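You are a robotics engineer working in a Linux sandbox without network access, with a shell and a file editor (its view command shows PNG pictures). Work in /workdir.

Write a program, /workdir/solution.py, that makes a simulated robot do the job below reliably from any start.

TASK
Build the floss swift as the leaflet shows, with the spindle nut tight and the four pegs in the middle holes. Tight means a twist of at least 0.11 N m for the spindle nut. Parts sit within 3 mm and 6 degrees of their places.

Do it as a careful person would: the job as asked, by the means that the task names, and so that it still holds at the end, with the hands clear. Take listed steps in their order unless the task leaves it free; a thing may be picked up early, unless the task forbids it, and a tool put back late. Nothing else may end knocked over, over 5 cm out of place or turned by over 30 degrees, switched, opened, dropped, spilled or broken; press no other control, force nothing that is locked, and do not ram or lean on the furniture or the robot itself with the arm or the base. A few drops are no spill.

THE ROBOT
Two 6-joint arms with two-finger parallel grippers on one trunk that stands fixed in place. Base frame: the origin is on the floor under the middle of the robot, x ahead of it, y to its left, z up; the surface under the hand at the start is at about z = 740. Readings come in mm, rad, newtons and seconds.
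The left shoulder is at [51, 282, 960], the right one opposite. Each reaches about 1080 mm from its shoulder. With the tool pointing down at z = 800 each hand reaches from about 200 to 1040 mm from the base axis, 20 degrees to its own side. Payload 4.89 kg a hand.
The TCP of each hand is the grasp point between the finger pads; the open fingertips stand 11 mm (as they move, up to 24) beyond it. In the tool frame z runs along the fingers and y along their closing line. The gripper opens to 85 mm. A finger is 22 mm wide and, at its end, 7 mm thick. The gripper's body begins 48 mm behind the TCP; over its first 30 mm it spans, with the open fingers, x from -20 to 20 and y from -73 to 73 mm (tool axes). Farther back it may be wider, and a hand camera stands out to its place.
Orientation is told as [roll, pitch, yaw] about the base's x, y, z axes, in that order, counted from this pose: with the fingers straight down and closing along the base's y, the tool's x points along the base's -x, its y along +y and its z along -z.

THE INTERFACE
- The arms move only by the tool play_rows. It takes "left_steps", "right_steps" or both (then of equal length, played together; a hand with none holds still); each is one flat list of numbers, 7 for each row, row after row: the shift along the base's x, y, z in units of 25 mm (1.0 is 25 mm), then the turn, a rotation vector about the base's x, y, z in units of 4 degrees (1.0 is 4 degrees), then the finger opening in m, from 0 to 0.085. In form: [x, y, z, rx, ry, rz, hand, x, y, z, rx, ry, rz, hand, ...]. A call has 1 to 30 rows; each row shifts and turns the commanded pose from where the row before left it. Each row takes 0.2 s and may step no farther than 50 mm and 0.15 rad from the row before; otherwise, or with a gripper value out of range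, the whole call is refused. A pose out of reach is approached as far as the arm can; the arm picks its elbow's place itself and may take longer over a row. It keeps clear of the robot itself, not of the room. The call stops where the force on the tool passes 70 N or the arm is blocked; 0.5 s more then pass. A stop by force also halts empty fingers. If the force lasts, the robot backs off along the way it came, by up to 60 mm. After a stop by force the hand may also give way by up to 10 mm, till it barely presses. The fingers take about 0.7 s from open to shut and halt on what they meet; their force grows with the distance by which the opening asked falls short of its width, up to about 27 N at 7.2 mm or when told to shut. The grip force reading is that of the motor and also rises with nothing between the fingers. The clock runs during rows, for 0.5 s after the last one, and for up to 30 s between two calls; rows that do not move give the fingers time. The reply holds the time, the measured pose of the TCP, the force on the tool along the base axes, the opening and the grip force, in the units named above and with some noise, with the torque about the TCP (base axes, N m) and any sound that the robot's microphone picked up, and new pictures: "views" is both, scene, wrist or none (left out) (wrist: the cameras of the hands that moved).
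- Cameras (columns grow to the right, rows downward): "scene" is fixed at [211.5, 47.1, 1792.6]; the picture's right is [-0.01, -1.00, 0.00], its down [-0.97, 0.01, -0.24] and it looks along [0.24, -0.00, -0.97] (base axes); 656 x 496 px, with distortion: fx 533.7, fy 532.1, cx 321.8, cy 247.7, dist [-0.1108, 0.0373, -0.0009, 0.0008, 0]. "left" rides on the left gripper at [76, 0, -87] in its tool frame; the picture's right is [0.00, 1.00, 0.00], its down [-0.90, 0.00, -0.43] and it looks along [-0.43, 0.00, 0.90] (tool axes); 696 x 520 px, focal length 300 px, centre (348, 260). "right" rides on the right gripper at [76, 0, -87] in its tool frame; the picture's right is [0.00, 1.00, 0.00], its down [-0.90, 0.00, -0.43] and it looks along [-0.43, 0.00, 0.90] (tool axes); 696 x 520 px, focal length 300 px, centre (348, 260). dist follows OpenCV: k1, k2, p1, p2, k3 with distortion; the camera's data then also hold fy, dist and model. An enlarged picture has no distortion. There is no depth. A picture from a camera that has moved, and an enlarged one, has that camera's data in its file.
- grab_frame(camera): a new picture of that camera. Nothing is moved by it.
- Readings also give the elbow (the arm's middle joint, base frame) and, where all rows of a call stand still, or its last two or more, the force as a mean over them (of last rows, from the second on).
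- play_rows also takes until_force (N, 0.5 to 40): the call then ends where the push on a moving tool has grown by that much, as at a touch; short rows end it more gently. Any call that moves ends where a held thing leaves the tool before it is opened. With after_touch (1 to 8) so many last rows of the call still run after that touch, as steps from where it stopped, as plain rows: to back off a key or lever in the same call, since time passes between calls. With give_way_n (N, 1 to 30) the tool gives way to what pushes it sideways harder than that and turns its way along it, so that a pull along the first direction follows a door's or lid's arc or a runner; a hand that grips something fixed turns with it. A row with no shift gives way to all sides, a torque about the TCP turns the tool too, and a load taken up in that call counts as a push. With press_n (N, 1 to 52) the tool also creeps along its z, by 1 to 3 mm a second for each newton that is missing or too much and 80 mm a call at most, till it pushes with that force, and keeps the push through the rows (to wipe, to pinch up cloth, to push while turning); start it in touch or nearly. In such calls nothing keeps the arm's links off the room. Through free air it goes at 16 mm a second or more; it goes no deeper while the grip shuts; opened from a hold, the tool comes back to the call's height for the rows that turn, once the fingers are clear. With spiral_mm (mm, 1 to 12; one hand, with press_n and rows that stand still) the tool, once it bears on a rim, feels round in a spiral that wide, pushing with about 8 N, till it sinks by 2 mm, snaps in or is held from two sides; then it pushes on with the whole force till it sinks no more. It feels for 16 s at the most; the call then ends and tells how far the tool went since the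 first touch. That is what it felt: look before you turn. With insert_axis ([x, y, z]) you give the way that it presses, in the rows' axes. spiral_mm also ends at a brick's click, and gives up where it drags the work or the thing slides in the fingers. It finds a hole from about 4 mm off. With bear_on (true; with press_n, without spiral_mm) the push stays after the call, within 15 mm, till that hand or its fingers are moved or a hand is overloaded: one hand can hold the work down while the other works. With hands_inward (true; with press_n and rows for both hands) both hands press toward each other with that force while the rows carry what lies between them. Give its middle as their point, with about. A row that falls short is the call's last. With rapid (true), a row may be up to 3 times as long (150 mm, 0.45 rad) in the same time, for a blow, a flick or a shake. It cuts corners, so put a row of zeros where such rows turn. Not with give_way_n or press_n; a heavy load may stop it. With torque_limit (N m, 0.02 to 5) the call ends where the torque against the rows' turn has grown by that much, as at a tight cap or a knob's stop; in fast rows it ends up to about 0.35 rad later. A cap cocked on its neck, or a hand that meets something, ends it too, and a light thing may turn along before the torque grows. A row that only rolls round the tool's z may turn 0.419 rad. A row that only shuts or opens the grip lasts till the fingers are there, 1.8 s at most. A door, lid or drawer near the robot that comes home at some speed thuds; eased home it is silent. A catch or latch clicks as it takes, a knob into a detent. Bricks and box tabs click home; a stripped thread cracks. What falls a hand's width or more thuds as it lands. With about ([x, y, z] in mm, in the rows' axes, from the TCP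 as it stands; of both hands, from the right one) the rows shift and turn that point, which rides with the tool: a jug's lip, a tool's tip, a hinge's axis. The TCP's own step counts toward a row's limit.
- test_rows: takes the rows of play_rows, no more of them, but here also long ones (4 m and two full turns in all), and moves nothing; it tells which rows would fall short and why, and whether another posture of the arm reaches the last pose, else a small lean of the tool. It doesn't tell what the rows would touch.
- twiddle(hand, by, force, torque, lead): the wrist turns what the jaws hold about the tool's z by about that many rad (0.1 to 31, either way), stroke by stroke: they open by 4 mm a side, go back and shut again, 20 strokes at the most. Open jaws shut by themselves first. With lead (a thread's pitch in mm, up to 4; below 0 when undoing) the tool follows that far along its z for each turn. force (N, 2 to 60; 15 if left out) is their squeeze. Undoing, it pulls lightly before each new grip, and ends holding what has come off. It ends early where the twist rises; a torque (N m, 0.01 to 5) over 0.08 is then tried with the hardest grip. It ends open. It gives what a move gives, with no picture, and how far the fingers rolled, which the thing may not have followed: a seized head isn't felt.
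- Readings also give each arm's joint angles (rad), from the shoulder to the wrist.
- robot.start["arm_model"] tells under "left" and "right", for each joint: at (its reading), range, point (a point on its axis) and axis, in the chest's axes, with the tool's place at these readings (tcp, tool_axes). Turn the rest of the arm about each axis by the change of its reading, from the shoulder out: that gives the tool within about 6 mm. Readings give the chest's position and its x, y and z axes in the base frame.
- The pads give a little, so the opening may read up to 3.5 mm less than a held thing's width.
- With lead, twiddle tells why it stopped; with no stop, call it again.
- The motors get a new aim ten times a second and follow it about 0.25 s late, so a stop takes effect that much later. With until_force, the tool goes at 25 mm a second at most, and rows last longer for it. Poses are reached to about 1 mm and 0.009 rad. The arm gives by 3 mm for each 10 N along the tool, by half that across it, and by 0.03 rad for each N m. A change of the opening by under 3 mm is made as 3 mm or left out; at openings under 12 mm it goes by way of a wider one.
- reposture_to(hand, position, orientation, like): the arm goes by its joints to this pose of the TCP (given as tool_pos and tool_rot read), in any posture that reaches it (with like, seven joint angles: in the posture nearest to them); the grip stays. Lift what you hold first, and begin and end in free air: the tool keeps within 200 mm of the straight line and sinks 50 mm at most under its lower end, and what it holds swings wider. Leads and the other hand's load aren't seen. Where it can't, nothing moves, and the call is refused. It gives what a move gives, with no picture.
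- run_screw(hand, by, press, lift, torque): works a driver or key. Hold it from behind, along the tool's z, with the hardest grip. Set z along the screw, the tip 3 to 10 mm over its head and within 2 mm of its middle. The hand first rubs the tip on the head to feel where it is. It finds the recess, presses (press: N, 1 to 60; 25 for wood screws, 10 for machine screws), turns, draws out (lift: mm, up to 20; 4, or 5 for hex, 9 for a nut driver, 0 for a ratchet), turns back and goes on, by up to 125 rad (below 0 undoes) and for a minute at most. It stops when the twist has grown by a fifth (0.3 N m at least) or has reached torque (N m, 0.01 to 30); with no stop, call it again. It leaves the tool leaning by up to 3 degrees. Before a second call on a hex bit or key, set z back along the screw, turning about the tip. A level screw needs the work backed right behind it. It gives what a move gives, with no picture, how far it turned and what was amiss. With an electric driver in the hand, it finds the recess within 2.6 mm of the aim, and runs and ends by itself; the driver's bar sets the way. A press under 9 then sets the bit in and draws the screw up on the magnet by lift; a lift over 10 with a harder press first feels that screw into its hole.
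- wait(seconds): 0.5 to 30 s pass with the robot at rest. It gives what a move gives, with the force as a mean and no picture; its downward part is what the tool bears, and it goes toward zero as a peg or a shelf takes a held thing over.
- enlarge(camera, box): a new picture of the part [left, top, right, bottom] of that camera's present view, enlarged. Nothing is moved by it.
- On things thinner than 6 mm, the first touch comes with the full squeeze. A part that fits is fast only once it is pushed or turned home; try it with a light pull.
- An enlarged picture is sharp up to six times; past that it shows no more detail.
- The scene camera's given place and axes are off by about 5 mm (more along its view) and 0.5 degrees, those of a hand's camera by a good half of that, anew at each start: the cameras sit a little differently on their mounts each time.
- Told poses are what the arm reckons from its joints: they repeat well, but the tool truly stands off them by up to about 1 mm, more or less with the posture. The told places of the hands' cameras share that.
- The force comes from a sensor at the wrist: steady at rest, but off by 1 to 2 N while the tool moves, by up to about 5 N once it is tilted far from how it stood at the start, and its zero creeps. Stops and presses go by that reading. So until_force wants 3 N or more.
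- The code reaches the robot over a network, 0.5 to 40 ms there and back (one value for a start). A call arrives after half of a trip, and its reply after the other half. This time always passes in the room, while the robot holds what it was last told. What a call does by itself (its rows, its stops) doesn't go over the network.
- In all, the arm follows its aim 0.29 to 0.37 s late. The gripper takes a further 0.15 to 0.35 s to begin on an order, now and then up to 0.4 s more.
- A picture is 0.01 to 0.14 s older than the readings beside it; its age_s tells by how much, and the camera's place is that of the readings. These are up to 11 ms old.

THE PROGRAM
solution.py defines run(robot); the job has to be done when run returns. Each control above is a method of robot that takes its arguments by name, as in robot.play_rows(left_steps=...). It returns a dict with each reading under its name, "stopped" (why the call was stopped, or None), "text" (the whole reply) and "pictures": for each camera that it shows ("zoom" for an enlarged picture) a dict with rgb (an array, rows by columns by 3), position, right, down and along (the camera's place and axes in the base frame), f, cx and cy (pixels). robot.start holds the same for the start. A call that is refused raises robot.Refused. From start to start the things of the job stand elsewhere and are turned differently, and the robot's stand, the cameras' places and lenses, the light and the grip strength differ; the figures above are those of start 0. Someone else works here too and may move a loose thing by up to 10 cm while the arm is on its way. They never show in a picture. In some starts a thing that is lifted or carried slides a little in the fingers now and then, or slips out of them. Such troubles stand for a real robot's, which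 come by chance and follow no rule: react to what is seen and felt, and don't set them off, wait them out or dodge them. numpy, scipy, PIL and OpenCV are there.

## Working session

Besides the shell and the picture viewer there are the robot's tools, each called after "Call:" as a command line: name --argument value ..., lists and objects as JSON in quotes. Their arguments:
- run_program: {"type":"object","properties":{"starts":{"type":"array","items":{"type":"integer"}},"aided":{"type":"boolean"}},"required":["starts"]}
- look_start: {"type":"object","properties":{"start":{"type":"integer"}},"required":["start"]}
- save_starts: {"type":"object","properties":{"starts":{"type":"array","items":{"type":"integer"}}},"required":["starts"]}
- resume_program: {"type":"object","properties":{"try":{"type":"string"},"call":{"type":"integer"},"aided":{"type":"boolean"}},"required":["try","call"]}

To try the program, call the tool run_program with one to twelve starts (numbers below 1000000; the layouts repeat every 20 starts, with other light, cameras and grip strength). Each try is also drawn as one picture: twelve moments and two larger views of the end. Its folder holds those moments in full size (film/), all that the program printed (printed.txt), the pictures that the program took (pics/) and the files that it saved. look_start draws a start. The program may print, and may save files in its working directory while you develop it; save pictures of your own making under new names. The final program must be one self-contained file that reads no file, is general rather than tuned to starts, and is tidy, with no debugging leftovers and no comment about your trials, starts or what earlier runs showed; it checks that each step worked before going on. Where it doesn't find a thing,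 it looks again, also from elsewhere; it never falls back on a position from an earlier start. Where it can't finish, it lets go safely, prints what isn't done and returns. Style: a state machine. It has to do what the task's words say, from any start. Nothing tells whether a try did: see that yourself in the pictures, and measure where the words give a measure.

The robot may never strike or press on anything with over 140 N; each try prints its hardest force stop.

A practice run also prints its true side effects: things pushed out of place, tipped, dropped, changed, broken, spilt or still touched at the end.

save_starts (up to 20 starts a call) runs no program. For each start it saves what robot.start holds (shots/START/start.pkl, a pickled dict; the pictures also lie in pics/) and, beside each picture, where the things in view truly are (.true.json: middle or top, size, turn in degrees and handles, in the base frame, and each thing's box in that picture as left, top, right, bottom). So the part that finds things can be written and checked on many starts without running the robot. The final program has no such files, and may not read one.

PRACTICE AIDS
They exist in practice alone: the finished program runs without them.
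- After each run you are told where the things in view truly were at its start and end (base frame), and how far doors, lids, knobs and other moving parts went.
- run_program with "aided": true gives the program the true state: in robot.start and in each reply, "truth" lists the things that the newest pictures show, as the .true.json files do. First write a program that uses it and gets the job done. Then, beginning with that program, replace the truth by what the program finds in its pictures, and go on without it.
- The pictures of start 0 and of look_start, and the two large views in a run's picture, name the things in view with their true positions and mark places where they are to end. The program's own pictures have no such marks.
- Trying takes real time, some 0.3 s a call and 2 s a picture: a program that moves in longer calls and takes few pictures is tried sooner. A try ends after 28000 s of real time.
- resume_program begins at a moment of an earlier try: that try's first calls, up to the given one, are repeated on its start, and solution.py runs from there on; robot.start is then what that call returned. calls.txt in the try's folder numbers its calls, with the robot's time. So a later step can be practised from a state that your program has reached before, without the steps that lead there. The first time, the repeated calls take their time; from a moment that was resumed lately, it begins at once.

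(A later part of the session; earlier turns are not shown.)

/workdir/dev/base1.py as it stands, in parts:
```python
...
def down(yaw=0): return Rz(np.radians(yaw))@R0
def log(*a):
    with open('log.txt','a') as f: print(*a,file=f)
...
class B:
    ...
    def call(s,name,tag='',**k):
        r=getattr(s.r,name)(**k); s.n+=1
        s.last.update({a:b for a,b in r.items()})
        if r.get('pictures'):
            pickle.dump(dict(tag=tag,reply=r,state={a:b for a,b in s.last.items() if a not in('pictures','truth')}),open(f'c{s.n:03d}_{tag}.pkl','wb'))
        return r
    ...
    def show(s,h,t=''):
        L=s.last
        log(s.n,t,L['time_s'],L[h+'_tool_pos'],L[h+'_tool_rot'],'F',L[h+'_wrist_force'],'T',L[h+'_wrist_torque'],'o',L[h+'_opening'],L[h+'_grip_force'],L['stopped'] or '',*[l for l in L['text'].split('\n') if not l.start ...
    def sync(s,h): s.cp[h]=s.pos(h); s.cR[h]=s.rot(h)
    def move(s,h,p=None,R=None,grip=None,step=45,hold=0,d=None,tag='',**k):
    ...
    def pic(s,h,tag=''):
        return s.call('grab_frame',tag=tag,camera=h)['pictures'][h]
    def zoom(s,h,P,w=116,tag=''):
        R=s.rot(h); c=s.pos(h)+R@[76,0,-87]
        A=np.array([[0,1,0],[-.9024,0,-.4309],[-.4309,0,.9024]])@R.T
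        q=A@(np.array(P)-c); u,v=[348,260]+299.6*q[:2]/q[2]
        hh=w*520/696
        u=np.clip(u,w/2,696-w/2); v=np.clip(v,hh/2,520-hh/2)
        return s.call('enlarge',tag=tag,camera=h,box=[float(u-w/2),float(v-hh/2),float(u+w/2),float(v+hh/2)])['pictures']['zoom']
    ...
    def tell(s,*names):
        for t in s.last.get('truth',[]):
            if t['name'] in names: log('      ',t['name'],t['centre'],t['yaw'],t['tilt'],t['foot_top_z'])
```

```bash
cd /workdir; for d in runs/00[678]*; do echo $d; ls -l --time-style=full-iso $d/solution.py $d/film.png | cut -c25-; cat $d/log.txt | grep -E "left the|down|LOST" | cut -c1-150; tail -7 $d/log.txt | cut -c1-150; done
```

```text
runs/006_start0
 1316163 1970-01-01 00:00:00.000000000 +0000 runs/006_start0/film.png
    5616 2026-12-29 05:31:44.147276288 +0000 runs/006_start0/solution.py
7 down 14.8 [536.7, 99.8, 773.6] [-0.002, 0.0, 0.002] F [-0.6, 0.0, 1.2] T [-0.02, -0.08, 0.01] o 40.0 27.2 stopped in row 20 (left hand): the force o
18 down 35.9 [500.0, 99.6, 797.5] [0.0, 0.0, 0.0] F [0.1, 0.0, 1.3] T [-0.01, 0.01, -0.01] o 39.2 26.3 stopped in row 21 (right hand): the force on th
29 down 54.3 [500.1, 99.6, 821.3] [0.003, 0.0, 0.0] F [-0.2, 0.6, 0.9] T [-0.11, -0.03, 0.01] o 29.9 26.9 stopped in row 13 (right hand): the force on
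40 down 72.3 [499.7, 64.4, 827.1] [-0.002, 0.002, -1.571] F [0.0, 0.2, 0.9] T [-0.04, -0.04, 0.0] o 29.9 26.6 stopped in row 10 (left hand): the force
51 down 90.9 [535.6, 100.0, 826.4] [0.0, -0.004, 0.005] F [0.2, 0.0, 0.7] T [0.01, 0.02, 0.01] o 29.9 26.7 stopped in row 10 (left hand): the force on
62 down 107.4 [499.1, 99.2, 841.8] [-0.002, 0.0, 0.0] F [0.0, -0.5, 0.9] T [0.06, 0.0, -0.01] o 29.9 26.8 stopped in row 8 (right hand): the force on 
73 down 125.9 [499.9, 99.3, 857.5] [0.002, -0.002, 0.002] F [0.2, 0.0, 0.9] T [-0.02, 0.05, -0.01] o 25.2 26.9 stopped in row 6 (right hand): the forc
73 down 125.9 [499.9, 99.3, 857.5] [0.002, -0.002, 0.002] F [0.2, 0.0, 0.9] T [-0.02, 0.05, -0.01] o 25.2 26.9 stopped in row 6 (right hand): the forc
       nylon washer [500.0, 99.0, 799.0] -90.0 0 [797.0, 802.0]
       nylon washer [500.0, 99.0, 820.0] -91.0 0 [818.0, 823.0]
       swift arm [500.0, 100.0, 810.0] -90.0 0 [802.0, 818.0]
       swift arm [500.0, 100.0, 810.0] 0.0 180 [802.0, 818.0]
       spindle nut [500.0, 99.0, 837.0] 144.0 0 [830.0, 844.0]
       spindle foot [500.0, 99.0, 791.0] -90.0 0 [749.0, 833.0]
runs/006_start10
 1290560 1970-01-01 00:00:00.000000000 +0000 runs/006_start10/film.png
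    5616 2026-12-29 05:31:43.871876895 +0000 runs/006_start10/solution.py
7 down 14.8 [536.0, -0.0, 774.1] [-0.002, -0.003, 0.0] F [0.7, -0.2, 1.3] T [0.03, 0.16, 0.02] o 40.0 27.7 stopped in row 20 (left hand): the force on
18 down 33.4 [500.2, 1.2, 853.8] [0.0, 0.0, 0.0] F [-0.2, 0.4, -0.7] T [-0.05, -0.03, -0.01] o 39.1 28.1 stopped in row 8 (right hand): the force on t
29 down 49.7 [500.0, -1.3, 848.7] [0.003, 0.0, 0.0] F [-0.2, 0.3, 1.6] T [-0.03, -0.02, 0.0] o 30.1 27.7 stopped in row 8 (right hand): the force on t
40 down 67.4 [500.2, -35.8, 849.6] [0.0, 0.005, -1.569] F [0.2, -0.1, 0.9] T [0.02, -0.01, 0.01] o 30.1 28.1 stopped in row 7 (left hand): the force o
LOST
       swift peg [525.0, -195.0, 790.0] -90.0 0 [751.0, 830.0]
       swift peg [585.0, -195.0, 790.0] -90.0 0 [751.0, 830.0]
       spindle nut [444.0, -278.0, 756.0] -139.0 0 [749.0, 763.0]
       floss swift board [495.0, 0.0, 752.0] -90.0 0 [740.0, 765.0]
       spindle foot [500.0, 0.0, 791.0] -90.0 0 [749.0, 833.0]
       swift leaflet [816.0, -55.0, 873.0] -94.0 0 [740.0, 1005.0]
LOST
runs/006_start9
 1349870 1970-01-01 00:00:00.000000000 +0000 runs/006_start9/film.png
    5616 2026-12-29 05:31:42.776038540 +0000 runs/006_start9/solution.py
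7 down 14.8 [486.3, 49.9, 773.9] [-0.002, 0.002, 0.004] F [0.3, 0.0, 0.7] T [-0.02, -0.01, 0.02] o 40.1 24.6 stopped in row 20 (left hand): the force 
18 down 35.3 [450.0, 51.1, 796.9] [0.004, 0.0, 0.0] F [0.0, 0.4, 0.7] T [-0.05, -0.02, 0.01] o 40.1 24.5 stopped in row 21 (right hand): the force on 
29 down 52.7 [449.6, 49.1, 848.1] [-0.004, 0.0, 0.002] F [-0.5, 0.9, 0.6] T [-0.12, -0.09, 0.01] o 30.0 24.5 stopped in row 8 (right hand): the force 
40 down 70.1 [450.3, 14.3, 828.0] [0.0, 0.0, -1.576] F [-0.1, -0.1, 1.3] T [0.02, -0.05, 0.0] o 30.0 24.8 stopped in row 10 (left hand): the force on 
51 down 88.2 [485.8, 49.8, 841.6] [0.003, -0.002, -0.002] F [0.1, -0.3, -0.7] T [0.03, -0.02, 0.01] o 30.0 25.2 stopped in row 9 (left hand): the forc
62 down 105.4 [449.7, 49.9, 842.0] [-0.004, 0.0, 0.002] F [1.2, -0.2, 1.2] T [0.03, 0.16, 0.0] o 30.0 24.8 stopped in row 8 (right hand): the force on
73 down 124.8 [450.4, 49.1, 858.1] [0.0, 0.003, 0.002] F [-0.7, 0.1, -0.6] T [-0.03, -0.04, 0.0] o 25.3 24.3 stopped in row 6 (right hand): the force 
73 down 124.8 [450.4, 49.1, 858.1] [0.0, 0.003, 0.002] F [-0.7, 0.1, -0.6] T [-0.03, -0.04, 0.0] o 25.3 24.3 stopped in row 6 (right hand): the force 
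       nylon washer [451.0, 49.0, 799.0] -85.0 0 [797.0, 802.0]
       nylon washer [450.0, 49.0, 820.0] -101.0 0 [818.0, 823.0]
       swift arm [451.0, 49.0, 810.0] -91.0 0 [802.0, 818.0]
       swift arm [451.0, 49.0, 810.0] -1.0 180 [802.0, 818.0]
       spindle nut [451.0, 49.0, 839.0] 52.0 0 [832.0, 846.0]
       spindle foot [451.0, 49.0, 791.0] -90.0 0 [749.0, 833.0]
```

```bash
cd /workdir; ls runs; grep -E "^(4[5-9]|5[0-9]) " runs/006_start10/log.txt | cut -c1-260; grep -E "^ " runs/006_start10/log.txt | head -22; echo; grep -E "^ " runs/006_start9/log.txt | head -22
```

```text
002_start11
003_start0
004_start0
005_start0
006_start0
006_start10
006_start9
45  74.2 [539.5, 330.8, 850.8] [-0.002, 0.003, -0.005] F [0.2, -0.3, 0.6] T [0.07, 0.02, 0.01] o 52.4 0.0 
46  75.3 [538.8, 330.3, 775.6] [0.0, 0.002, -0.005] F [0.3, 0.1, 0.9] T [0.0, 0.05, 0.02] o 52.4 0.1 
47 close 77.2 [538.7, 330.3, 775.5] [0.0, 0.002, 0.003] F [0.2, 0.2, 1.0] T [-0.03, 0.03, 0.02] o 0.0 21.0 
48 lift 79.3 [538.7, 330.7, 871.1] [0.002, 0.0, 0.003] F [0.2, 0.3, 0.1] T [-0.03, 0.01, 0.01] o 0.0 20.8 
       cross foot [500.0, 0.0, 854.0] 0.0 180 [845.0, 863.0]
       cross foot [500.0, 0.0, 758.0] 0.0 180 [749.0, 767.0]
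       spindle foot [500.0, 0.0, 791.0] -90.0 0 [749.0, 833.0]
       wooden hub [500.0, 1.0, 860.0] 55.0 0 [845.0, 875.0]
       wooden hub [500.0, 1.0, 782.0] 62.0 0 [767.0, 797.0]
       spindle foot [500.0, 1.0, 791.0] -90.0 0 [749.0, 833.0]
       nylon washer [500.0, -1.0, 847.0] -90.0 0 [845.0, 850.0]
       nylon washer [570.0, -275.0, 760.0] -90.0 0 [758.0, 763.0]
       nylon washer [500.0, 0.0, 799.0] -87.0 0 [797.0, 802.0]
       nylon washer [570.0, -275.0, 760.0] -90.0 0 [758.0, 763.0]
       spindle foot [500.0, 0.0, 791.0] -90.0 0 [749.0, 833.0]
       swift arm [499.0, -1.0, 853.0] -90.0 0 [845.0, 861.0]
       swift arm [503.0, 330.0, 757.0] 0.0 180 [749.0, 765.0]
       swift arm [501.0, 0.0, 810.0] -89.0 0 [802.0, 818.0]
       swift arm [503.0, 330.0, 757.0] 0.0 180 [749.0, 765.0]
       spindle foot [500.0, 0.0, 791.0] -90.0 0 [749.0, 833.0]
       cross foot [500.0, 0.0, 758.0] 0.0 180 [749.0, 767.0]
       wooden hub [500.0, 1.0, 782.0] 62.0 0 [767.0, 797.0]
       nylon washer [500.0, 0.0, 799.0] -87.0 0 [797.0, 802.0]
       nylon washer [570.0, -275.0, 760.0] -90.0 0 [758.0, 763.0]
       swift arm [501.0, 0.0, 810.0] -89.0 0 [802.0, 818.0]
       swift arm [488.0, 254.0, 757.0] 4.0 180 [749.0, 765.0]

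       cross foot [449.0, 50.0, 854.0] 0.0 180 [845.0, 863.0]
       cross foot [450.0, 50.0, 758.0] 0.0 180 [749.0, 767.0]
       spindle foot [450.0, 50.0, 791.0] -90.0 0 [749.0, 833.0]
       wooden hub [450.0, 51.0, 860.0] -92.0 0 [845.0, 875.0]
       wooden hub [451.0, 51.0, 782.0] -92.0 0 [767.0, 797.0]
       spindle foot [450.0, 51.0, 791.0] -90.0 0 [749.0, 833.0]
       nylon washer [449.0, 50.0, 847.0] -90.0 1 [845.0, 850.0]
       nylon washer [520.0, -225.0, 760.0] -90.0 0 [758.0, 763.0]
       nylon washer [450.0, 50.0, 799.0] -84.0 0 [797.0, 802.0]
       nylon washer [520.0, -225.0, 760.0] -90.0 0 [758.0, 763.0]
       spindle foot [450.0, 50.0, 791.0] -90.0 0 [749.0, 833.0]
       swift arm [450.0, 50.0, 853.0] -91.0 0 [844.0, 861.0]
       swift arm [453.0, 380.0, 757.0] 0.0 180 [749.0, 765.0]
       swift arm [450.0, 50.0, 810.0] -90.0 0 [802.0, 818.0]
       swift arm [453.0, 380.0, 757.0] 0.0 180 [749.0, 765.0]
       spindle foot [450.0, 50.0, 791.0] -90.0 0 [749.0, 833.0]
       swift arm [450.0, 50.0, 810.0] -90.0 0 [802.0, 818.0]
       swift arm [449.0, 49.0, 853.0] 0.0 180 [845.0, 861.0]
       swift arm [450.0, 50.0, 810.0] -90.0 0 [802.0, 818.0]
       swift arm [450.0, 50.0, 810.0] -1.0 180 [802.0, 818.0]
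       spindle foot [450.0, 50.0, 791.0] -90.0 0 [749.0, 833.0]
       nylon washer [450.0, 50.0, 799.0] -85.0 0 [797.0, 802.0]
```

```bash
cd /workdir/dev; cat > e5.py <<'E'
def run(robot):
    b=B(robot); L,Rr='left','right'
    S=np.array([500,99.5])
    N=('spindle nut','spindle foot','swift arm','nylon washer')
    for i in range(5):
        r=b.call('twiddle',hand=Rr,by=15,lead=1,torque=0.16); b.show(Rr,'tw')
        if i==0: log(r['text']); log([k for k in r])
        b.pic(Rr,'tw'); b.tell(*N)
        if 'twist' in r['text'] and 'rose' in r['text'] or r['stopped']: break
    b.sync(Rr); b.grip[Rr]=0.042
    b.move(Rr,d=[0,0,50]); b.move(Rr,R=down(0)); b.zoom(Rr,[S[0],S[1],835],160,tag='nut')
    for x,t in ((405,[-95,0]),(465,[0,-95])):
        b.move(Rr,[x,-95,900],down(0),grip=36)
        b.move(Rr,[x,-95,826]); b.move(Rr,grip=0,tag='close'); b.zoom(Rr,[x,-95,800],260,tag='peg')
        b.move(Rr,d=[0,0,20],step=4,tag='pull')
        b.move(Rr,[x,-95,826+100],step=20,tag='lift'); b.zoom(Rr,[x,-95,885],260,tag='peg'); b.tell('swift peg')
        b.move(Rr,[S[0]+t[0],S[1]+t[1],926],step=20,tag='over')
        b.move(Rr,[S[0]+t[0],S[1]+t[1],826+818-751+4],step=20,tag='over'); b.zoom(Rr,[S[0]+t[0],S[1]+t[1],825],116,tag='peg')
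        b.move(Rr,d=[0,0,-24],step=3,until_force=5,tag='down'); b.zoom(Rr,[S[0]+t[0],S[1]+t[1],825],116,tag='peg');b.tell('swift peg','swift arm')
        b.move(Rr,d=[0,0,-10],step=3,until_force=15,tag='down'); b.pic(Rr);b.tell('swift peg','swift arm')
        b.move(Rr,grip=36,tag='open'); b.move(Rr,d=[0,0,50]); b.pic(Rr,'after');b.tell('swift peg','swift arm')
E
cat base1.py e5.py > ../solution.py
```

```text
(no output)
```

Call:
resume_program --try "runs/006_start0" --call 74 --aided true

```text
start 0: the program ran to its end; ended at 482 s after 47 calls; force stops 0; side effects: none; picture: runs/007_start0/film.png
truly, at the start (base frame, mm): cross foot middle [495.0, 295.0, 758.0], turned 0.0 degrees; wooden hub middle [538.0, -267.0, 764.0], turned -32.0 degrees; nylon washer middle [490.0, -175.0, 760.0], turned -90.0 degrees; nylon washer middle [570.0, -175.0, 760.0], turned -90.0 degrees; swift arm middle [503.0, 365.0, 757.0], turned 0.0 degrees; swift arm middle [503.0, 430.0, 757.0], turned 0.0 degrees; swift peg middle [405.0, -95.0, 790.0], turned -90.0 degrees; swift peg middle [465.0, -95.0, 790.0], turned -90.0 degrees; swift peg middle [525.0, -95.0, 790.0], turned -90.0 degrees; swift peg middle [585.0, -95.0, 790.0], turned -90.0 degrees; spindle nut middle [391.0, -141.0, 756.0], turned -129.0 degrees; teal t-shirt middle [915.0, -456.0, 768.0], its own corners (two of the hem, then the upper outer ends) [[852.0, -438.0, 742.0], [881.0, -525.0, 742.0], [911.0, -552.0, 741.0], [871.0, -374.0, 741.0]], the middle of its top edge [1015.0, -477.0, 742.0], 20% lying open; spindle foot middle [500.0, 100.0, 791.0], turned -90.0 degrees; floss swift board middle [495.0, 100.0, 752.0], turned -90.0 degrees; swift leaflet middle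 [819.0, 166.0, 873.0], turned -85.0 degrees; folded teal t-shirt middle [540.0, -625.0, 771.0], turned -89.0 degrees
truly, at the end (base frame, mm): cross foot middle [499.0, 100.0, 758.0], turned 180.0 degrees; wooden hub middle [499.0, 100.0, 782.0], turned 148.0 degrees; nylon washer middle [499.0, 99.0, 799.0], turned 94.0 degrees; nylon washer middle [499.0, 99.0, 820.0], turned 79.0 degrees; swift arm middle [499.0, 99.0, 810.0], turned 114.0 degrees; swift arm middle [499.0, 99.0, 810.0], turned -156.0 degrees; swift peg middle [405.0, 99.0, 806.0], turned -95.0 degrees; swift peg middle [500.0, 4.0, 807.0], turned -90.0 degrees; swift peg middle [525.0, -95.0, 790.0], turned -90.0 degrees; swift peg middle [585.0, -95.0, 790.0], turned -90.0 degrees; spindle nut middle [499.0, 100.0, 831.0], turned -37.0 degrees; spindle foot middle [499.0, 100.0, 791.0], turned 89.0 degrees; floss swift board middle [495.0, 100.0, 752.0], turned -90.0 degrees; swift leaflet middle [819.0, 166.0, 873.0], turned -85.0 degrees
```

```bash
cd /workdir; ls runs; grep -v -E "swift peg \[(525|585)|^left_|^chest" runs/007*/log.txt | sed 's/the commanded pose now lies.*//' | cut -c1-420
```

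```text
002_start11
003_start0
004_start0
005_start0
006_start0
006_start10
006_start9
007_start0
1 tw 190.7 [500.1, 99.7, 854.2] [0.002, -0.01, 0.707] F [0.4, -0.8, -0.5] T [0.11, 0.04, 0.0] o 38.2 0.0  fingers rolled: 14.992 strokes: 7
time_s: 190.7
right_tool_pos: [500.1, 99.7, 854.2]
right_tool_rot: [0.002, -0.01, 0.707]
right_wrist_force: [0.4, -0.8, -0.5]
right_mean force: [0.68, -0.7, -0.62]
right_wrist_torque: [0.11, 0.04, 0.0]
right_opening: 38.2
right_grip_force: 0.0
right_joint angles: [0.67, 0.595, 0.0, 1.562, 2.168, 1.569, -0.037]
right_elbow: [242.3, -267.0, 1312.0]
fingers rolled: 14.992
strokes: 7
['stopped', 'text', 'time_s', 'left_tool_pos', 'left_tool_rot', 'left_wrist_force', 'left_mean force', 'left_wrist_torque', 'left_opening', 'left_grip_force', 'left_joint angles', 'left_elbow', 'right_tool_pos', 'right_tool_rot', 'right_wrist_force', 'right_mean force', 'right_wrist_torque', 'right_opening', 'right_grip_force', 'right_joint angles', 'right_elbow', 'chest position', 'chest axes', 'fingers rolled', 'st
       nylon washer [500.0, 99.0, 799.0] -91.0 0 [797.0, 802.0]
       nylon washer [500.0, 99.0, 820.0] -92.0 0 [818.0, 823.0]
       swift arm [500.0, 100.0, 810.0] -91.0 0 [802.0, 818.0]
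       swift arm [500.0, 100.0, 810.0] -1.0 180 [802.0, 818.0]
       spindle nut [500.0, 100.0, 835.0] 6.0 0 [828.0, 842.0]
       spindle foot [500.0, 100.0, 791.0] -91.0 0 [749.0, 833.0]
3 tw 245.5 [500.0, 100.5, 851.5] [0.017, 0.003, -1.726] F [1.2, -0.5, -0.2] T [0.08, 0.17, -0.01] o 38.2 0.0  fingers rolled: 14.992 strokes: 6
       nylon washer [500.0, 100.0, 799.0] -92.0 0 [797.0, 802.0]
       nylon washer [500.0, 100.0, 820.0] -93.0 0 [818.0, 823.0]
       swift arm [500.0, 100.0, 810.0] -92.0 0 [802.0, 818.0]
       swift arm [500.0, 100.0, 810.0] -2.0 180 [802.0, 818.0]
       spindle nut [500.0, 100.0, 833.0] -131.0 0 [826.0, 840.0]
       spindle foot [500.0, 100.0, 791.0] -93.0 0 [749.0, 833.0]
5 tw 309.9 [500.5, 99.7, 848.9] [0.009, 0.005, -1.898] F [0.3, -0.3, 0.0] T [0.03, 0.03, -0.02] o 38.2 0.0  fingers rolled: 12.741 strokes: 6
       nylon washer [500.0, 98.0, 799.0] -46.0 0 [797.0, 802.0]
       nylon washer [500.0, 98.0, 820.0] -40.0 0 [818.0, 823.0]
       swift arm [500.0, 98.0, 810.0] -39.0 0 [802.0, 818.0]
       swift arm [500.0, 99.0, 810.0] 51.0 180 [802.0, 818.0]
       spindle nut [500.0, 98.0, 831.0] -167.0 0 [824.0, 838.0]
       spindle foot [500.0, 98.0, 791.0] -48.0 0 [749.0, 833.0]
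7 tw 376.7 [499.8, 99.8, 846.9] [0.017, -0.007, -1.169] F [0.2, -0.5, -0.5] T [0.08, 0.03, -0.03] o 38.2 0.1  fingers rolled: 14.992 strokes: 6
       nylon washer [500.0, 101.0, 799.0] -155.0 0 [797.0, 802.0]
       nylon washer [499.0, 101.0, 820.0] -144.0 0 [818.0, 823.0]
       swift arm [500.0, 101.0, 810.0] -143.0 0 [802.0, 818.0]
       swift arm [500.0, 101.0, 810.0] -53.0 180 [802.0, 818.0]
       spindle nut [499.0, 101.0, 831.0] 79.0 0 [824.0, 838.0]
       spindle foot [499.0, 101.0, 791.0] -159.0 0 [749.0, 833.0]
9 tw 445.8 [498.4, 99.7, 846.8] [0.002, -0.03, -0.456] F [0.6, 0.4, -0.5] T [-0.06, 0.06, -0.03] o 38.2 0.0  fingers rolled: 14.992 strokes: 6
       nylon washer [499.0, 99.0, 799.0] 94.0 0 [797.0, 802.0]
       nylon washer [499.0, 99.0, 820.0] 79.0 0 [818.0, 823.0]
       swift arm [499.0, 99.0, 810.0] 114.0 0 [802.0, 818.0]
       swift arm [499.0, 99.0, 810.0] -156.0 180 [802.0, 818.0]
       spindle nut [499.0, 100.0, 831.0] -37.0 0 [824.0, 838.0]
       spindle foot [499.0, 100.0, 791.0] 89.0 0 [749.0, 833.0]
11  446.9 [498.3, 99.8, 896.7] [0.002, -0.03, -0.456] F [0.5, 0.8, 0.4] T [-0.09, 0.05, -0.04] o 42.1 0.1 
12  448.4 [498.5, 99.7, 896.6] [0.002, -0.004, 0.004] F [0.7, -0.7, 0.0] T [0.11, 0.09, -0.03] o 42.1 0.1 
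14  450.1 [404.3, -94.5, 898.9] [0.005, -0.005, 0.004] F [0.7, 0.0, 0.0] T [0.01, 0.09, -0.03] o 36.0 0.1 
15  451.2 [404.7, -94.6, 825.7] [0.0, -0.002, 0.003] F [0.6, 0.6, 0.3] T [-0.06, 0.07, -0.02] o 36.0 0.0 
16 close 452.6 [404.7, -94.5, 825.7] [0.0, -0.003, 0.003] F [0.5, 0.4, 0.0] T [-0.03, 0.06, -0.02] o 18.7 26.7 
18 pull 454.3 [404.4, -94.5, 845.6] [0.0, -0.003, 0.003] F [0.8, 0.1, 0.5] T [0.0, 0.11, -0.04] o 18.7 26.9 
19 lift 455.8 [404.2, -94.6, 925.5] [0.0, -0.002, 0.003] F [0.7, -0.2, -0.1] T [0.04, 0.09, -0.04] o 18.7 26.7 
       swift peg [405.0, -95.0, 890.0] -90.0 1 [851.0, 930.0]
       swift peg [465.0, -95.0, 790.0] -90.0 0 [751.0, 830.0]
21 over 458.5 [404.5, 99.4, 925.5] [0.0, -0.003, 0.003] F [1.0, -0.5, -0.3] T [0.08, 0.11, -0.02] o 18.7 26.8 
22 over 459.6 [404.6, 99.5, 897.0] [0.0, -0.003, 0.003] F [1.1, 0.4, 0.1] T [-0.04, 0.13, -0.02] o 18.4 26.7 
24 down 461.9 [404.7, 99.6, 872.6] [0.0, -0.003, 0.003] F [0.9, 0.1, -0.7] T [0.0, 0.11, -0.02] o 18.4 27.0 
       swift arm [499.0, 99.0, 810.0] 114.0 0 [802.0, 818.0]
       swift arm [499.0, 99.0, 810.0] -156.0 180 [802.0, 818.0]
       swift peg [405.0, 99.0, 838.0] -107.0 0 [799.0, 878.0]
       swift peg [465.0, -95.0, 790.0] -90.0 0 [751.0, 830.0]
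26 down 463.4 [404.5, 99.5, 862.5] [0.0, -0.003, 0.003] F [0.6, 0.1, 0.4] T [0.01, 0.07, -0.03] o 18.4 27.4 
       swift arm [499.0, 99.0, 810.0] 114.0 0 [802.0, 818.0]
       swift arm [499.0, 99.0, 810.0] -156.0 180 [802.0, 818.0]
       swift peg [405.0, 99.0, 828.0] -107.0 0 [788.0, 868.0]
       swift peg [465.0, -95.0, 790.0] -90.0 0 [751.0, 830.0]
28 open 464.7 [404.5, 99.5, 862.4] [0.0, -0.003, 0.003] F [0.8, 0.2, 0.4] T [-0.01, 0.1, -0.03] o 36.0 0.1 
29  465.8 [404.3, 99.2, 912.3] [0.002, -0.003, 0.003] F [0.6, -0.1, -0.2] T [0.03, 0.09, -0.03] o 36.0 0.0 
       swift arm [499.0, 99.0, 810.0] 114.0 0 [802.0, 818.0]
       swift arm [499.0, 99.0, 810.0] -156.0 180 [802.0, 818.0]
       swift peg [405.0, 99.0, 806.0] -95.0 0 [767.0, 846.0]
       swift peg [465.0, -95.0, 790.0] -90.0 0 [751.0, 830.0]
31  467.4 [465.1, -95.7, 900.0] [0.003, -0.004, 0.004] F [0.3, 0.2, 0.5] T [-0.03, 0.04, -0.03] o 36.0 0.0 
32  468.5 [464.7, -95.2, 825.3] [0.0, -0.002, 0.004] F [1.0, 0.1, 0.5] T [0.0, 0.14, -0.03] o 36.0 0.0 
33 close 469.8 [464.6, -95.2, 825.2] [0.0, -0.002, 0.004] F [0.9, -0.4, 0.6] T [0.06, 0.11, -0.03] o 18.4 26.6 
35 pull 471.5 [464.2, -95.1, 845.5] [0.0, -0.002, 0.004] F [-0.2, 0.2, -1.2] T [-0.01, -0.03, -0.04] o 18.4 26.2 
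36 lift 473.0 [464.5, -95.1, 925.4] [0.0, -0.002, 0.004] F [1.2, 1.1, -0.2] T [-0.15, 0.16, -0.03] o 18.4 26.3 
       swift peg [405.0, 99.0, 806.0] -95.0 0 [767.0, 846.0]
       swift peg [465.0, -95.0, 891.0] -90.0 0 [851.0, 930.0]
38 over 474.9 [499.8, 4.9, 925.5] [0.0, -0.002, 0.004] F [0.7, 0.1, -1.0] T [0.0, 0.09, -0.04] o 18.4 26.7 
39 over 475.9 [499.5, 4.8, 896.9] [0.0, -0.002, 0.004] F [0.9, 1.1, 0.2] T [-0.14, 0.11, -0.04] o 18.4 26.9 
41 down 478.2 [499.0, 4.8, 872.5] [0.0, -0.002, 0.004] F [1.2, 0.5, 0.6] T [-0.06, 0.14, -0.03] o 18.4 26.9 
       swift arm [499.0, 99.0, 810.0] 114.0 0 [802.0, 818.0]
       swift arm [499.0, 99.0, 810.0] -156.0 180 [802.0, 818.0]
       swift peg [405.0, 99.0, 806.0] -95.0 0 [767.0, 846.0]
       swift peg [499.0, 5.0, 838.0] -90.0 0 [798.0, 877.0]
43 down 479.7 [499.5, 4.2, 862.2] [0.0, -0.002, 0.004] F [0.6, -0.2, 0.0] T [0.03, 0.08, -0.02] o 18.4 26.3 
       swift arm [499.0, 99.0, 810.0] 114.0 0 [802.0, 818.0]
       swift arm [499.0, 99.0, 810.0] -156.0 180 [802.0, 818.0]
       swift peg [405.0, 99.0, 806.0] -95.0 0 [767.0, 846.0]
       swift peg [500.0, 5.0, 828.0] -90.0 0 [788.0, 867.0]
45 open 481.0 [499.6, 4.1, 862.1] [0.0, -0.002, 0.004] F [0.5, 0.1, 0.1] T [0.0, 0.05, -0.02] o 36.0 0.0 
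46  482.1 [499.4, 4.5, 912.1] [0.0, -0.002, 0.004] F [0.9, -0.6, -0.6] T [0.09, 0.11, -0.04] o 36.0 0.1 
       swift arm [499.0, 99.0, 810.0] 114.0 0 [802.0, 818.0]
       swift arm [499.0, 99.0, 810.0] -156.0 180 [802.0, 818.0]
       swift peg [405.0, 99.0, 806.0] -95.0 0 [767.0, 846.0]
       swift peg [500.0, 4.0, 807.0] -90.0 0 [767.0, 846.0]
```

```bash
cd /workdir/dev; cat > e6.py <<'E'
def run(robot):
    b=B(robot); L,h='left','right'
    S=np.array([500,99.5])
    N=('spindle nut','spindle foot')
    def roll(by,n,lead=1,hold=0,dz=0,**k):
        row=[0,0,(dz-lead*by/(2*np.pi))/25/n,0,0,-np.degrees(by)/4/n,b.grip[h]]
        r=b.call('play_rows',right_steps=[float(x) for x in row*n+[0,0,0,0,0,0,b.grip[h]]*hold],**k); b.show(h,'roll %.2f'%by); log('    j7',r['right_joint angles'][6]); return r
    log(b.last['text'])
    roll(2.0,6,torque_limit=0.15); b.pic(h); b.tell(*N)
    for i in range(6):
        b.move(h,grip=36,tag='open')
        roll(-4.8,12,lead=0)
        b.move(h,grip=0,tag='close')
        r=roll(4.8,12,torque_limit=0.15); b.pic(h); b.tell(*N)
    b.move(h,grip=36,tag='open')
    roll(-4.8,12,lead=0)
    b.move(h,grip=0,tag='close')
    b.sync(h)
    b.move(h,d=[0,0,-2.5],hold=2,tag='push')
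    for i in range(12):
        r=roll(0.4,3,hold=2); 
        if i%2==1: b.pic(h); b.tell(*N)
E
cat base1.py e6.py > ../solution.py
```

```text
(no output)
```

Call:
resume_program --try "runs/006_start0" --call 74 --aided true

```text
start 0: the program ran to its end; ended at 209 s after 54 calls; force stops 0; side effects: swift nut is still touched; picture: runs/008_start0/film.png
truly, at the start (base frame, mm): cross foot middle [495.0, 295.0, 758.0], turned 0.0 degrees; wooden hub middle [538.0, -267.0, 764.0], turned -32.0 degrees; nylon washer middle [490.0, -175.0, 760.0], turned -90.0 degrees; nylon washer middle [570.0, -175.0, 760.0], turned -90.0 degrees; swift arm middle [503.0, 365.0, 757.0], turned 0.0 degrees; swift arm middle [503.0, 430.0, 757.0], turned 0.0 degrees; swift peg middle [405.0, -95.0, 790.0], turned -90.0 degrees; swift peg middle [465.0, -95.0, 790.0], turned -90.0 degrees; swift peg middle [525.0, -95.0, 790.0], turned -90.0 degrees; swift peg middle [585.0, -95.0, 790.0], turned -90.0 degrees; spindle nut middle [391.0, -141.0, 756.0], turned -129.0 degrees; teal t-shirt middle [915.0, -456.0, 768.0], its own corners (two of the hem, then the upper outer ends) [[852.0, -438.0, 742.0], [881.0, -525.0, 742.0], [911.0, -552.0, 741.0], [871.0, -374.0, 741.0]], the middle of its top edge [1015.0, -477.0, 742.0], 20% lying open; spindle foot middle [500.0, 100.0, 791.0], turned -90.0 degrees; floss swift board middle [495.0, 100.0, 752.0], turned -90.0 degrees; swift leaflet middle [819.0, 166.0, 873.0], turned -85.0 degrees; folded teal t-shirt middle [540.0, -625.0, 771.0], turned -89.0 degrees
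truly, at the end (base frame, mm): cross foot middle [500.0, 99.0, 758.0], turned 0.0 degrees; wooden hub middle [500.0, 99.0, 782.0], turned -32.0 degrees; nylon washer middle [500.0, 99.0, 820.0], turned -91.0 degrees; swift arm middle [500.0, 99.0, 810.0], turned -90.0 degrees; swift arm middle [500.0, 99.0, 810.0], turned 0.0 degrees; swift peg middle [405.0, -95.0, 790.0], turned -90.0 degrees; swift peg middle [465.0, -95.0, 790.0], turned -90.0 degrees; swift peg middle [525.0, -95.0, 790.0], turned -90.0 degrees; spindle nut middle [500.0, 99.0, 832.0], turned -97.0 degrees; spindle foot middle [500.0, 99.0, 791.0], turned -91.0 degrees; floss swift board middle [495.0, 100.0, 752.0], turned -90.0 degrees; swift leaflet middle [819.0, 166.0, 873.0], turned -85.0 degrees
```

```bash
cd /workdir; ls runs | tail -1; grep -v -E "^left_|^chest|^right_[etowg]|j7| open " runs/008*/log.txt | sed 's/the commanded pose now lies.*//' | cut -c1-260
```

```text
008_start0
4.35 times; it has an f, cx and cy of its own
1 roll 2.00 128.8 [500.0, 99.6, 857.1] [0.002, -0.004, -1.995] F [-0.2, 0.3, 0.6] T [-0.06, -0.06, 0.0] o 25.2 27.1 
       spindle nut [500.0, 99.0, 837.0] 30.0 0 [830.0, 844.0]
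       spindle foot [500.0, 99.0, 791.0] -90.0 0 [749.0, 833.0]
4 roll -4.80 133.1 [499.5, 99.1, 856.9] [0.004, -0.004, 2.805] F [0.3, -0.5, -0.3] T [0.05, 0.03, 0.0] o 36.4 0.0 
5 close 134.4 [499.6, 99.2, 857.1] [0.004, -0.004, 2.805] F [0.6, 0.2, -0.1] T [0.05, 0.02, 0.0] o 25.6 27.0 
6 roll 4.80 137.5 [499.6, 99.1, 856.3] [0.004, -0.003, -2.004] F [-0.5, -0.4, 1.6] T [0.07, -0.03, 0.0] o 25.6 27.0 
       spindle nut [500.0, 99.0, 836.0] 114.0 0 [829.0, 843.0]
       spindle foot [500.0, 99.0, 791.0] -90.0 0 [749.0, 833.0]
9 roll -4.80 141.9 [499.7, 99.4, 855.6] [0.002, -0.002, 2.8] F [0.2, -0.5, 0.0] T [0.06, 0.02, 0.01] o 36.4 0.0 
10 close 143.1 [499.7, 99.4, 855.7] [0.002, -0.002, 2.8] F [0.2, -0.4, -0.1] T [0.05, 0.03, 0.01] o 25.6 27.2 
11 roll 4.80 146.3 [499.8, 99.1, 854.9] [0.0, -0.002, -2.0] F [0.1, -0.1, 0.5] T [0.01, 0.04, 0.03] o 25.6 26.4 
       spindle nut [500.0, 99.0, 835.0] -161.0 0 [828.0, 842.0]
       spindle foot [500.0, 99.0, 791.0] -90.0 0 [749.0, 833.0]
14 roll -4.80 150.7 [499.6, 99.2, 854.9] [0.003, -0.005, 2.798] F [0.6, 0.2, 0.0] T [-0.03, 0.09, 0.0] o 36.4 0.0 
15 close 152.0 [499.7, 99.2, 854.8] [0.002, 0.001, 2.798] F [1.1, 0.5, 0.1] T [-0.05, 0.07, 0.0] o 25.2 26.8 
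16 roll 4.80 155.0 [499.6, 98.8, 854.2] [0.0, 0.002, -2.002] F [0.7, -0.2, 2.9] T [-0.01, 0.06, 0.01] o 25.2 26.8 
       spindle nut [500.0, 99.0, 835.0] -76.0 0 [828.0, 842.0]
       spindle foot [500.0, 99.0, 791.0] -90.0 0 [749.0, 833.0]
19 roll -4.80 159.4 [499.5, 99.6, 853.5] [0.004, -0.002, 2.801] F [0.4, -0.5, 0.4] T [0.07, 0.05, -0.01] o 36.4 0.2 
20 close 160.9 [499.5, 99.6, 853.5] [0.004, -0.002, 2.801] F [0.7, -0.7, 0.6] T [0.04, 0.09, 0.01] o 25.2 26.8 
21 roll 4.80 164.0 [499.7, 99.2, 852.8] [0.003, -0.002, -2.0] F [-0.3, -1.4, 3.2] T [0.17, 0.02, 0.01] o 25.2 27.1 
       spindle nut [500.0, 99.0, 834.0] 9.0 0 [827.0, 841.0]
       spindle foot [500.0, 99.0, 791.0] -90.0 0 [749.0, 833.0]
24 roll -4.80 168.3 [499.7, 99.4, 852.6] [0.002, -0.002, 2.801] F [0.6, -0.2, 0.8] T [0.03, 0.08, 0.0] o 36.0 0.2 
25 close 169.8 [499.6, 99.4, 852.6] [0.002, -0.002, 2.803] F [0.4, -0.3, 0.7] T [0.03, 0.06, 0.01] o 25.2 27.0 
26 roll 4.80 172.9 [499.6, 99.3, 851.7] [0.002, -0.002, -2.002] F [-0.2, 0.0, 2.8] T [-0.03, 0.03, 0.02] o 25.2 26.7 
       spindle nut [500.0, 99.0, 833.0] 93.0 0 [826.0, 840.0]
       spindle foot [500.0, 99.0, 791.0] -90.0 0 [749.0, 833.0]
29 roll -4.80 177.3 [499.5, 99.5, 851.1] [0.004, -0.004, 2.798] F [0.3, 0.1, 0.1] T [-0.02, 0.04, -0.01] o 36.0 0.0 
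30 close 178.8 [499.5, 99.5, 851.2] [0.004, -0.004, 2.798] F [0.5, -0.4, 0.1] T [0.01, 0.07, 0.0] o 25.6 26.7 
31 roll 4.80 182.0 [499.5, 99.2, 850.4] [0.003, -0.004, -2.004] F [-1.1, 0.2, 3.2] T [-0.11, -0.07, 0.03] o 25.6 26.8 
       spindle nut [500.0, 99.0, 832.0] 178.0 0 [825.0, 839.0]
       spindle foot [500.0, 99.0, 791.0] -91.0 0 [749.0, 833.0]
34 roll -4.80 186.4 [499.5, 99.3, 849.6] [0.002, -0.002, 2.799] F [0.5, -0.5, 0.4] T [0.09, 0.09, -0.01] o 36.0 0.0 
35 close 187.7 [499.5, 99.3, 849.7] [0.002, -0.002, 2.801] F [0.8, -1.1, 0.5] T [0.16, 0.08, 0.0] o 25.2 26.9 
36 push 188.9 [499.5, 99.3, 849.7] [0.002, -0.002, 2.801] F [0.0, -1.6, 4.6] T [0.1, 0.12, 0.0] o 25.2 25.9 
37 roll 0.40 190.6 [499.6, 99.4, 849.6] [0.002, -0.002, 2.401] F [0.7, -1.0, 4.8] T [0.02, 0.18, 0.02] o 25.2 26.5 
38 roll 0.40 192.3 [499.7, 99.5, 849.6] [0.002, -0.002, 2.001] F [0.9, -1.4, 4.6] T [0.07, 0.18, 0.02] o 25.2 26.7 
       spindle nut [500.0, 99.0, 832.0] 132.0 0 [825.0, 839.0]
       spindle foot [500.0, 99.0, 791.0] -91.0 0 [749.0, 833.0]
40 roll 0.40 194.0 [499.8, 99.5, 849.5] [0.002, -0.003, 1.604] F [0.1, -1.1, 5.1] T [0.05, 0.04, 0.02] o 25.2 26.8 
41 roll 0.40 195.7 [499.9, 99.5, 849.4] [0.002, -0.004, 1.203] F [0.0, -0.3, 4.6] T [-0.06, 0.01, 0.01] o 25.2 26.8 
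       spindle nut [500.0, 99.0, 832.0] 86.0 0 [825.0, 839.0]
       spindle foot [500.0, 99.0, 791.0] -91.0 0 [749.0, 833.0]
43 roll 0.40 197.4 [500.0, 99.4, 849.4] [0.002, -0.003, 0.804] F [0.2, -0.6, 4.3] T [-0.01, 0.06, 0.02] o 25.2 26.6 
44 roll 0.40 199.0 [500.1, 99.3, 849.3] [0.002, -0.004, 0.401] F [0.6, -0.4, 4.3] T [-0.03, 0.11, 0.03] o 25.2 26.8 
       spindle nut [500.0, 99.0, 832.0] 40.0 0 [825.0, 839.0]
       spindle foot [500.0, 99.0, 791.0] -91.0 0 [749.0, 833.0]
46 roll 0.40 200.7 [500.1, 99.2, 849.2] [0.002, -0.004, 0.002] F [0.4, -0.9, 5.3] T [0.04, 0.1, 0.02] o 25.2 26.7 
47 roll 0.40 202.4 [500.1, 99.1, 849.2] [0.002, -0.003, -0.395] F [0.4, -1.6, 5.1] T [0.16, 0.12, 0.01] o 25.2 26.8 
       spindle nut [500.0, 99.0, 832.0] -6.0 0 [825.0, 839.0]
       spindle foot [500.0, 99.0, 791.0] -91.0 0 [749.0, 833.0]
49 roll 0.40 204.1 [500.0, 99.0, 849.1] [0.001, -0.004, -0.796] F [0.1, -0.6, 4.3] T [0.03, 0.1, 0.03] o 25.2 27.2 
50 roll 0.40 205.8 [499.9, 99.0, 849.0] [0.002, -0.004, -1.197] F [0.2, -0.8, 4.9] T [0.07, 0.13, 0.02] o 25.2 27.1 
       spindle nut [500.0, 99.0, 832.0] -52.0 0 [825.0, 839.0]
       spindle foot [500.0, 99.0, 791.0] -91.0 0 [749.0, 833.0]
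52 roll 0.40 207.5 [499.8, 99.0, 849.0] [0.002, -0.003, -1.599] F [-0.8, -0.8, 4.1] T [0.04, 0.0, 0.03] o 25.2 26.4 
53 roll 0.40 209.2 [499.7, 99.0, 848.9] [0.002, -0.004, -1.995] F [0.1, -0.9, 4.1] T [0.05, 0.14, 0.02] o 25.2 26.5 
       spindle nut [500.0, 99.0, 832.0] -97.0 0 [825.0, 839.0]
       spindle foot [500.0, 99.0, 791.0] -91.0 0 [749.0, 833.0]
```

```bash
cd /workdir/dev; tail -2 ../runs/008*/calls.txt; cat > e7.py <<'E'
def run(robot):
    b=B(robot); L,h='left','right'
    S=np.array([500,99.2])
    N=('spindle nut','spindle foot')
    def roll(by,n,lead=1,hold=0,dz=0,**k):
        row=[0,0,(dz-lead*by/(2*np.pi))/25/n,0,0,-np.degrees(by)/4/n,b.grip[h]]
        r=b.call('play_rows',right_steps=[float(x) for x in row*n+[0,0,0,0,0,0,b.grip[h]]*hold],**k); b.show(h,'roll %.2f'%by); return r
    b.grip[h]=0
    b.move(h,d=[0,0,1.2])
    b.move(h,grip=36,tag='open')
    roll(-4.8,12,lead=0)
    b.move(h,grip=0,tag='close')
    b.move(h,d=[0,0,-3.5],hold=2,tag='push')
    roll(2.0,6,hold=2,torque_limit=0.15); b.pic(h); b.tell(*N)
    for i in range(14):
        r=roll(0.2,2,hold=2); 
        if i%2==1: b.pic(h); b.tell(*N)
E
cat base1.py e7.py > ../solution.py
```

```text
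127 209.2 s play_rows
128 209.2 s grab_frame
```

Call:
resume_program --try "runs/008_start0" --call 128 --aided true

```text
start 0: the program ran to its end; ended at 240 s after 28 calls; force stops 0; side effects: swift nut is still touched; picture: runs/009_start0/film.png
truly, at the start (base frame, mm): cross foot middle [495.0, 295.0, 758.0], turned 0.0 degrees; wooden hub middle [538.0, -267.0, 764.0], turned -32.0 degrees; nylon washer middle [490.0, -175.0, 760.0], turned -90.0 degrees; nylon washer middle [570.0, -175.0, 760.0], turned -90.0 degrees; swift arm middle [503.0, 365.0, 757.0], turned 0.0 degrees; swift arm middle [503.0, 430.0, 757.0], turned 0.0 degrees; swift peg middle [405.0, -95.0, 790.0], turned -90.0 degrees; swift peg middle [465.0, -95.0, 790.0], turned -90.0 degrees; swift peg middle [525.0, -95.0, 790.0], turned -90.0 degrees; swift peg middle [585.0, -95.0, 790.0], turned -90.0 degrees; spindle nut middle [391.0, -141.0, 756.0], turned -129.0 degrees; teal t-shirt middle [915.0, -456.0, 768.0], its own corners (two of the hem, then the upper outer ends) [[852.0, -438.0, 742.0], [881.0, -525.0, 742.0], [911.0, -552.0, 741.0], [871.0, -374.0, 741.0]], the middle of its top edge [1015.0, -477.0, 742.0], 20% lying open; spindle foot middle [500.0, 100.0, 791.0], turned -90.0 degrees; floss swift board middle [495.0, 100.0, 752.0], turned -90.0 degrees; swift leaflet middle [819.0, 166.0, 873.0], turned -85.0 degrees; folded teal t-shirt middle [540.0, -625.0, 771.0], turned -89.0 degrees
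truly, at the end (base frame, mm): cross foot middle [500.0, 100.0, 758.0], turned -155.0 degrees; wooden hub middle [500.0, 100.0, 782.0], turned 173.0 degrees; nylon washer middle [500.0, 100.0, 820.0], turned 121.0 degrees; swift arm middle [500.0, 100.0, 810.0], turned 122.0 degrees; swift arm middle [500.0, 100.0, 810.0], turned -148.0 degrees; swift peg middle [405.0, -95.0, 790.0], turned -90.0 degrees; swift peg middle [465.0, -95.0, 790.0], turned -90.0 degrees; swift peg middle [525.0, -95.0, 790.0], turned -90.0 degrees; spindle nut middle [500.0, 100.0, 831.0], turned -6.0 degrees; spindle foot middle [500.0, 100.0, 791.0], turned 114.0 degrees; floss swift board middle [495.0, 100.0, 752.0], turned -90.0 degrees; swift leaflet middle [819.0, 166.0, 873.0], turned -85.0 degrees
```

```bash
cd /workdir; ls runs | tail -1; grep -v -E "^left_|^chest|^right_[etowg]|j7| open " runs/009*/log.txt | sed 's/the commanded pose now lies.*//' | cut -c1-260
```

```text
009_start0
1  210.1 [499.5, 99.1, 848.8] [0.002, -0.004, -1.995] F [0.6, -0.4, 2.0] T [0.04, 0.12, 0.02] o 25.2 26.7 
3 roll -4.80 214.4 [499.4, 99.3, 848.6] [0.003, -0.003, 2.803] F [0.3, -0.5, -0.4] T [0.08, 0.04, 0.0] o 36.0 0.1 
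4 close 215.7 [499.3, 99.3, 848.4] [0.002, -0.003, 2.805] F [0.3, 0.0, -0.3] T [0.04, 0.04, 0.0] o 24.8 26.6 
5 push 217.0 [499.3, 99.3, 848.4] [0.002, -0.002, 2.803] F [-0.8, -1.2, 6.2] T [-0.01, 0.09, 0.0] o 24.8 26.6 
6 roll 2.00 219.1 [500.0, 99.6, 848.0] [0.0, -0.005, 0.853] F [0.8, 0.1, 0.5] T [0.07, 0.08, -0.14] o 25.2 26.8 stopped in row 8 (right hand): the torque grew by the amount asked; the commanded pose is now the measured one
       spindle nut [500.0, 99.0, 831.0] 153.0 0 [824.0, 838.0]
       spindle foot [500.0, 99.0, 791.0] -89.0 0 [749.0, 833.0]
8 roll 0.20 220.6 [499.9, 99.5, 848.0] [0.0, -0.005, 0.667] F [0.2, 0.0, -0.2] T [-0.02, 0.02, 0.09] o 25.2 26.8 
9 roll 0.20 222.0 [499.9, 99.5, 848.0] [0.0, -0.005, 0.466] F [0.3, -0.7, 0.2] T [0.07, 0.01, 0.09] o 25.2 26.8 
       spindle nut [499.0, 99.0, 831.0] 131.0 0 [824.0, 838.0]
       spindle foot [499.0, 99.0, 791.0] -110.0 0 [749.0, 833.0]
11 roll 0.20 223.5 [499.8, 99.4, 848.0] [0.0, -0.005, 0.269] F [0.8, -0.9, -0.1] T [0.13, 0.12, 0.1] o 25.2 26.9 
12 roll 0.20 225.0 [499.8, 99.4, 848.0] [-0.002, -0.004, 0.064] F [0.9, -0.2, -0.6] T [0.05, 0.12, 0.08] o 25.2 26.8 
       spindle nut [499.0, 99.0, 831.0] 108.0 0 [824.0, 838.0]
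       spindle foot [499.0, 99.0, 791.0] -133.0 0 [749.0, 833.0]
14 roll 0.20 226.5 [499.8, 99.4, 848.0] [-0.002, -0.003, -0.131] F [0.9, -0.7, -0.2] T [0.09, 0.15, 0.08] o 25.2 26.6 
15 roll 0.20 228.0 [499.8, 99.4, 848.0] [-0.002, -0.003, -0.335] F [0.2, -0.4, 0.3] T [0.04, 0.03, 0.08] o 25.2 26.5 
       spindle nut [499.0, 99.0, 831.0] 86.0 0 [824.0, 838.0]
       spindle foot [499.0, 99.0, 791.0] -155.0 0 [749.0, 833.0]
17 roll 0.20 229.4 [499.8, 99.4, 848.0] [-0.002, -0.004, -0.534] F [0.1, -0.1, 0.6] T [0.05, 0.02, 0.08] o 25.2 26.9 
18 roll 0.20 230.9 [499.8, 99.4, 848.0] [-0.002, -0.004, -0.735] F [0.3, -0.3, -0.2] T [0.05, 0.05, 0.08] o 25.2 27.2 
       spindle nut [499.0, 100.0, 831.0] 63.0 0 [824.0, 838.0]
       spindle foot [499.0, 100.0, 791.0] -178.0 0 [749.0, 833.0]
20 roll 0.20 232.4 [499.8, 99.4, 848.0] [-0.002, -0.004, -0.932] F [1.0, -0.6, 0.9] T [0.09, 0.13, 0.07] o 25.2 27.1 
21 roll 0.20 233.9 [499.8, 99.5, 848.0] [-0.002, -0.003, -1.131] F [0.6, 0.1, -0.2] T [-0.01, 0.09, 0.08] o 25.2 26.6 
       spindle nut [500.0, 100.0, 831.0] 40.0 0 [824.0, 838.0]
       spindle foot [500.0, 100.0, 791.0] 160.0 0 [749.0, 833.0]
23 roll 0.20 235.4 [499.7, 99.6, 848.0] [-0.002, -0.004, -1.335] F [1.0, -0.2, -0.1] T [0.05, 0.16, 0.07] o 25.2 26.5 
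24 roll 0.20 236.9 [499.7, 99.6, 848.0] [-0.002, -0.003, -1.532] F [0.8, -0.2, 0.0] T [0.04, 0.12, 0.07] o 25.2 26.6 
       spindle nut [500.0, 100.0, 831.0] 17.0 0 [824.0, 838.0]
       spindle foot [500.0, 100.0, 791.0] 137.0 0 [749.0, 833.0]
26 roll 0.20 238.4 [499.7, 99.6, 848.0] [-0.001, -0.003, -1.736] F [0.7, -1.0, 0.1] T [0.12, 0.07, 0.09] o 25.2 27.1 
27 roll 0.20 239.8 [499.7, 99.7, 847.9] [-0.002, -0.004, -1.934] F [0.6, -0.4, 0.4] T [0.05, 0.06, 0.07] o 25.2 26.7 
       spindle nut [500.0, 100.0, 831.0] -6.0 0 [824.0, 838.0]
       spindle foot [500.0, 100.0, 791.0] 114.0 0 [749.0, 833.0]
```

```bash
cd /workdir/dev; cat > e8.py <<'E'
def run(robot):
    b=B(robot); L,h='left','right'
    N=('spindle nut','spindle foot')
    def roll(by,n,lead=1,hold=0,dz=0,**k):
        row=[0,0,(dz-lead*by/(2*np.pi))/25/n,0,0,-np.degrees(by)/4/n,b.grip[h]]
        r=b.call('play_rows',right_steps=[float(x) for x in row*n+[0,0,0,0,0,0,b.grip[h]]*hold],**k); b.show(h,'roll %.2f'%by); return r
    b.grip[h]=0
    b.move(h,d=[0,0,1.2])
    b.move(h,grip=36,tag='open')
    roll(-4.0,10,lead=0)
    b.move(h,grip=0,tag='close')
    b.move(h,d=[0,0,-8],hold=2,tag='push')
    roll(1.4,4,hold=1); b.pic(h); b.tell(*N)
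    for i in range(22):
        r=roll(0.07,1,hold=1); 
        if i%2==1: b.pic(h); b.tell(*N)
E
cat base1.py e8.py > ../solution.py
```

```text
(no output)
```

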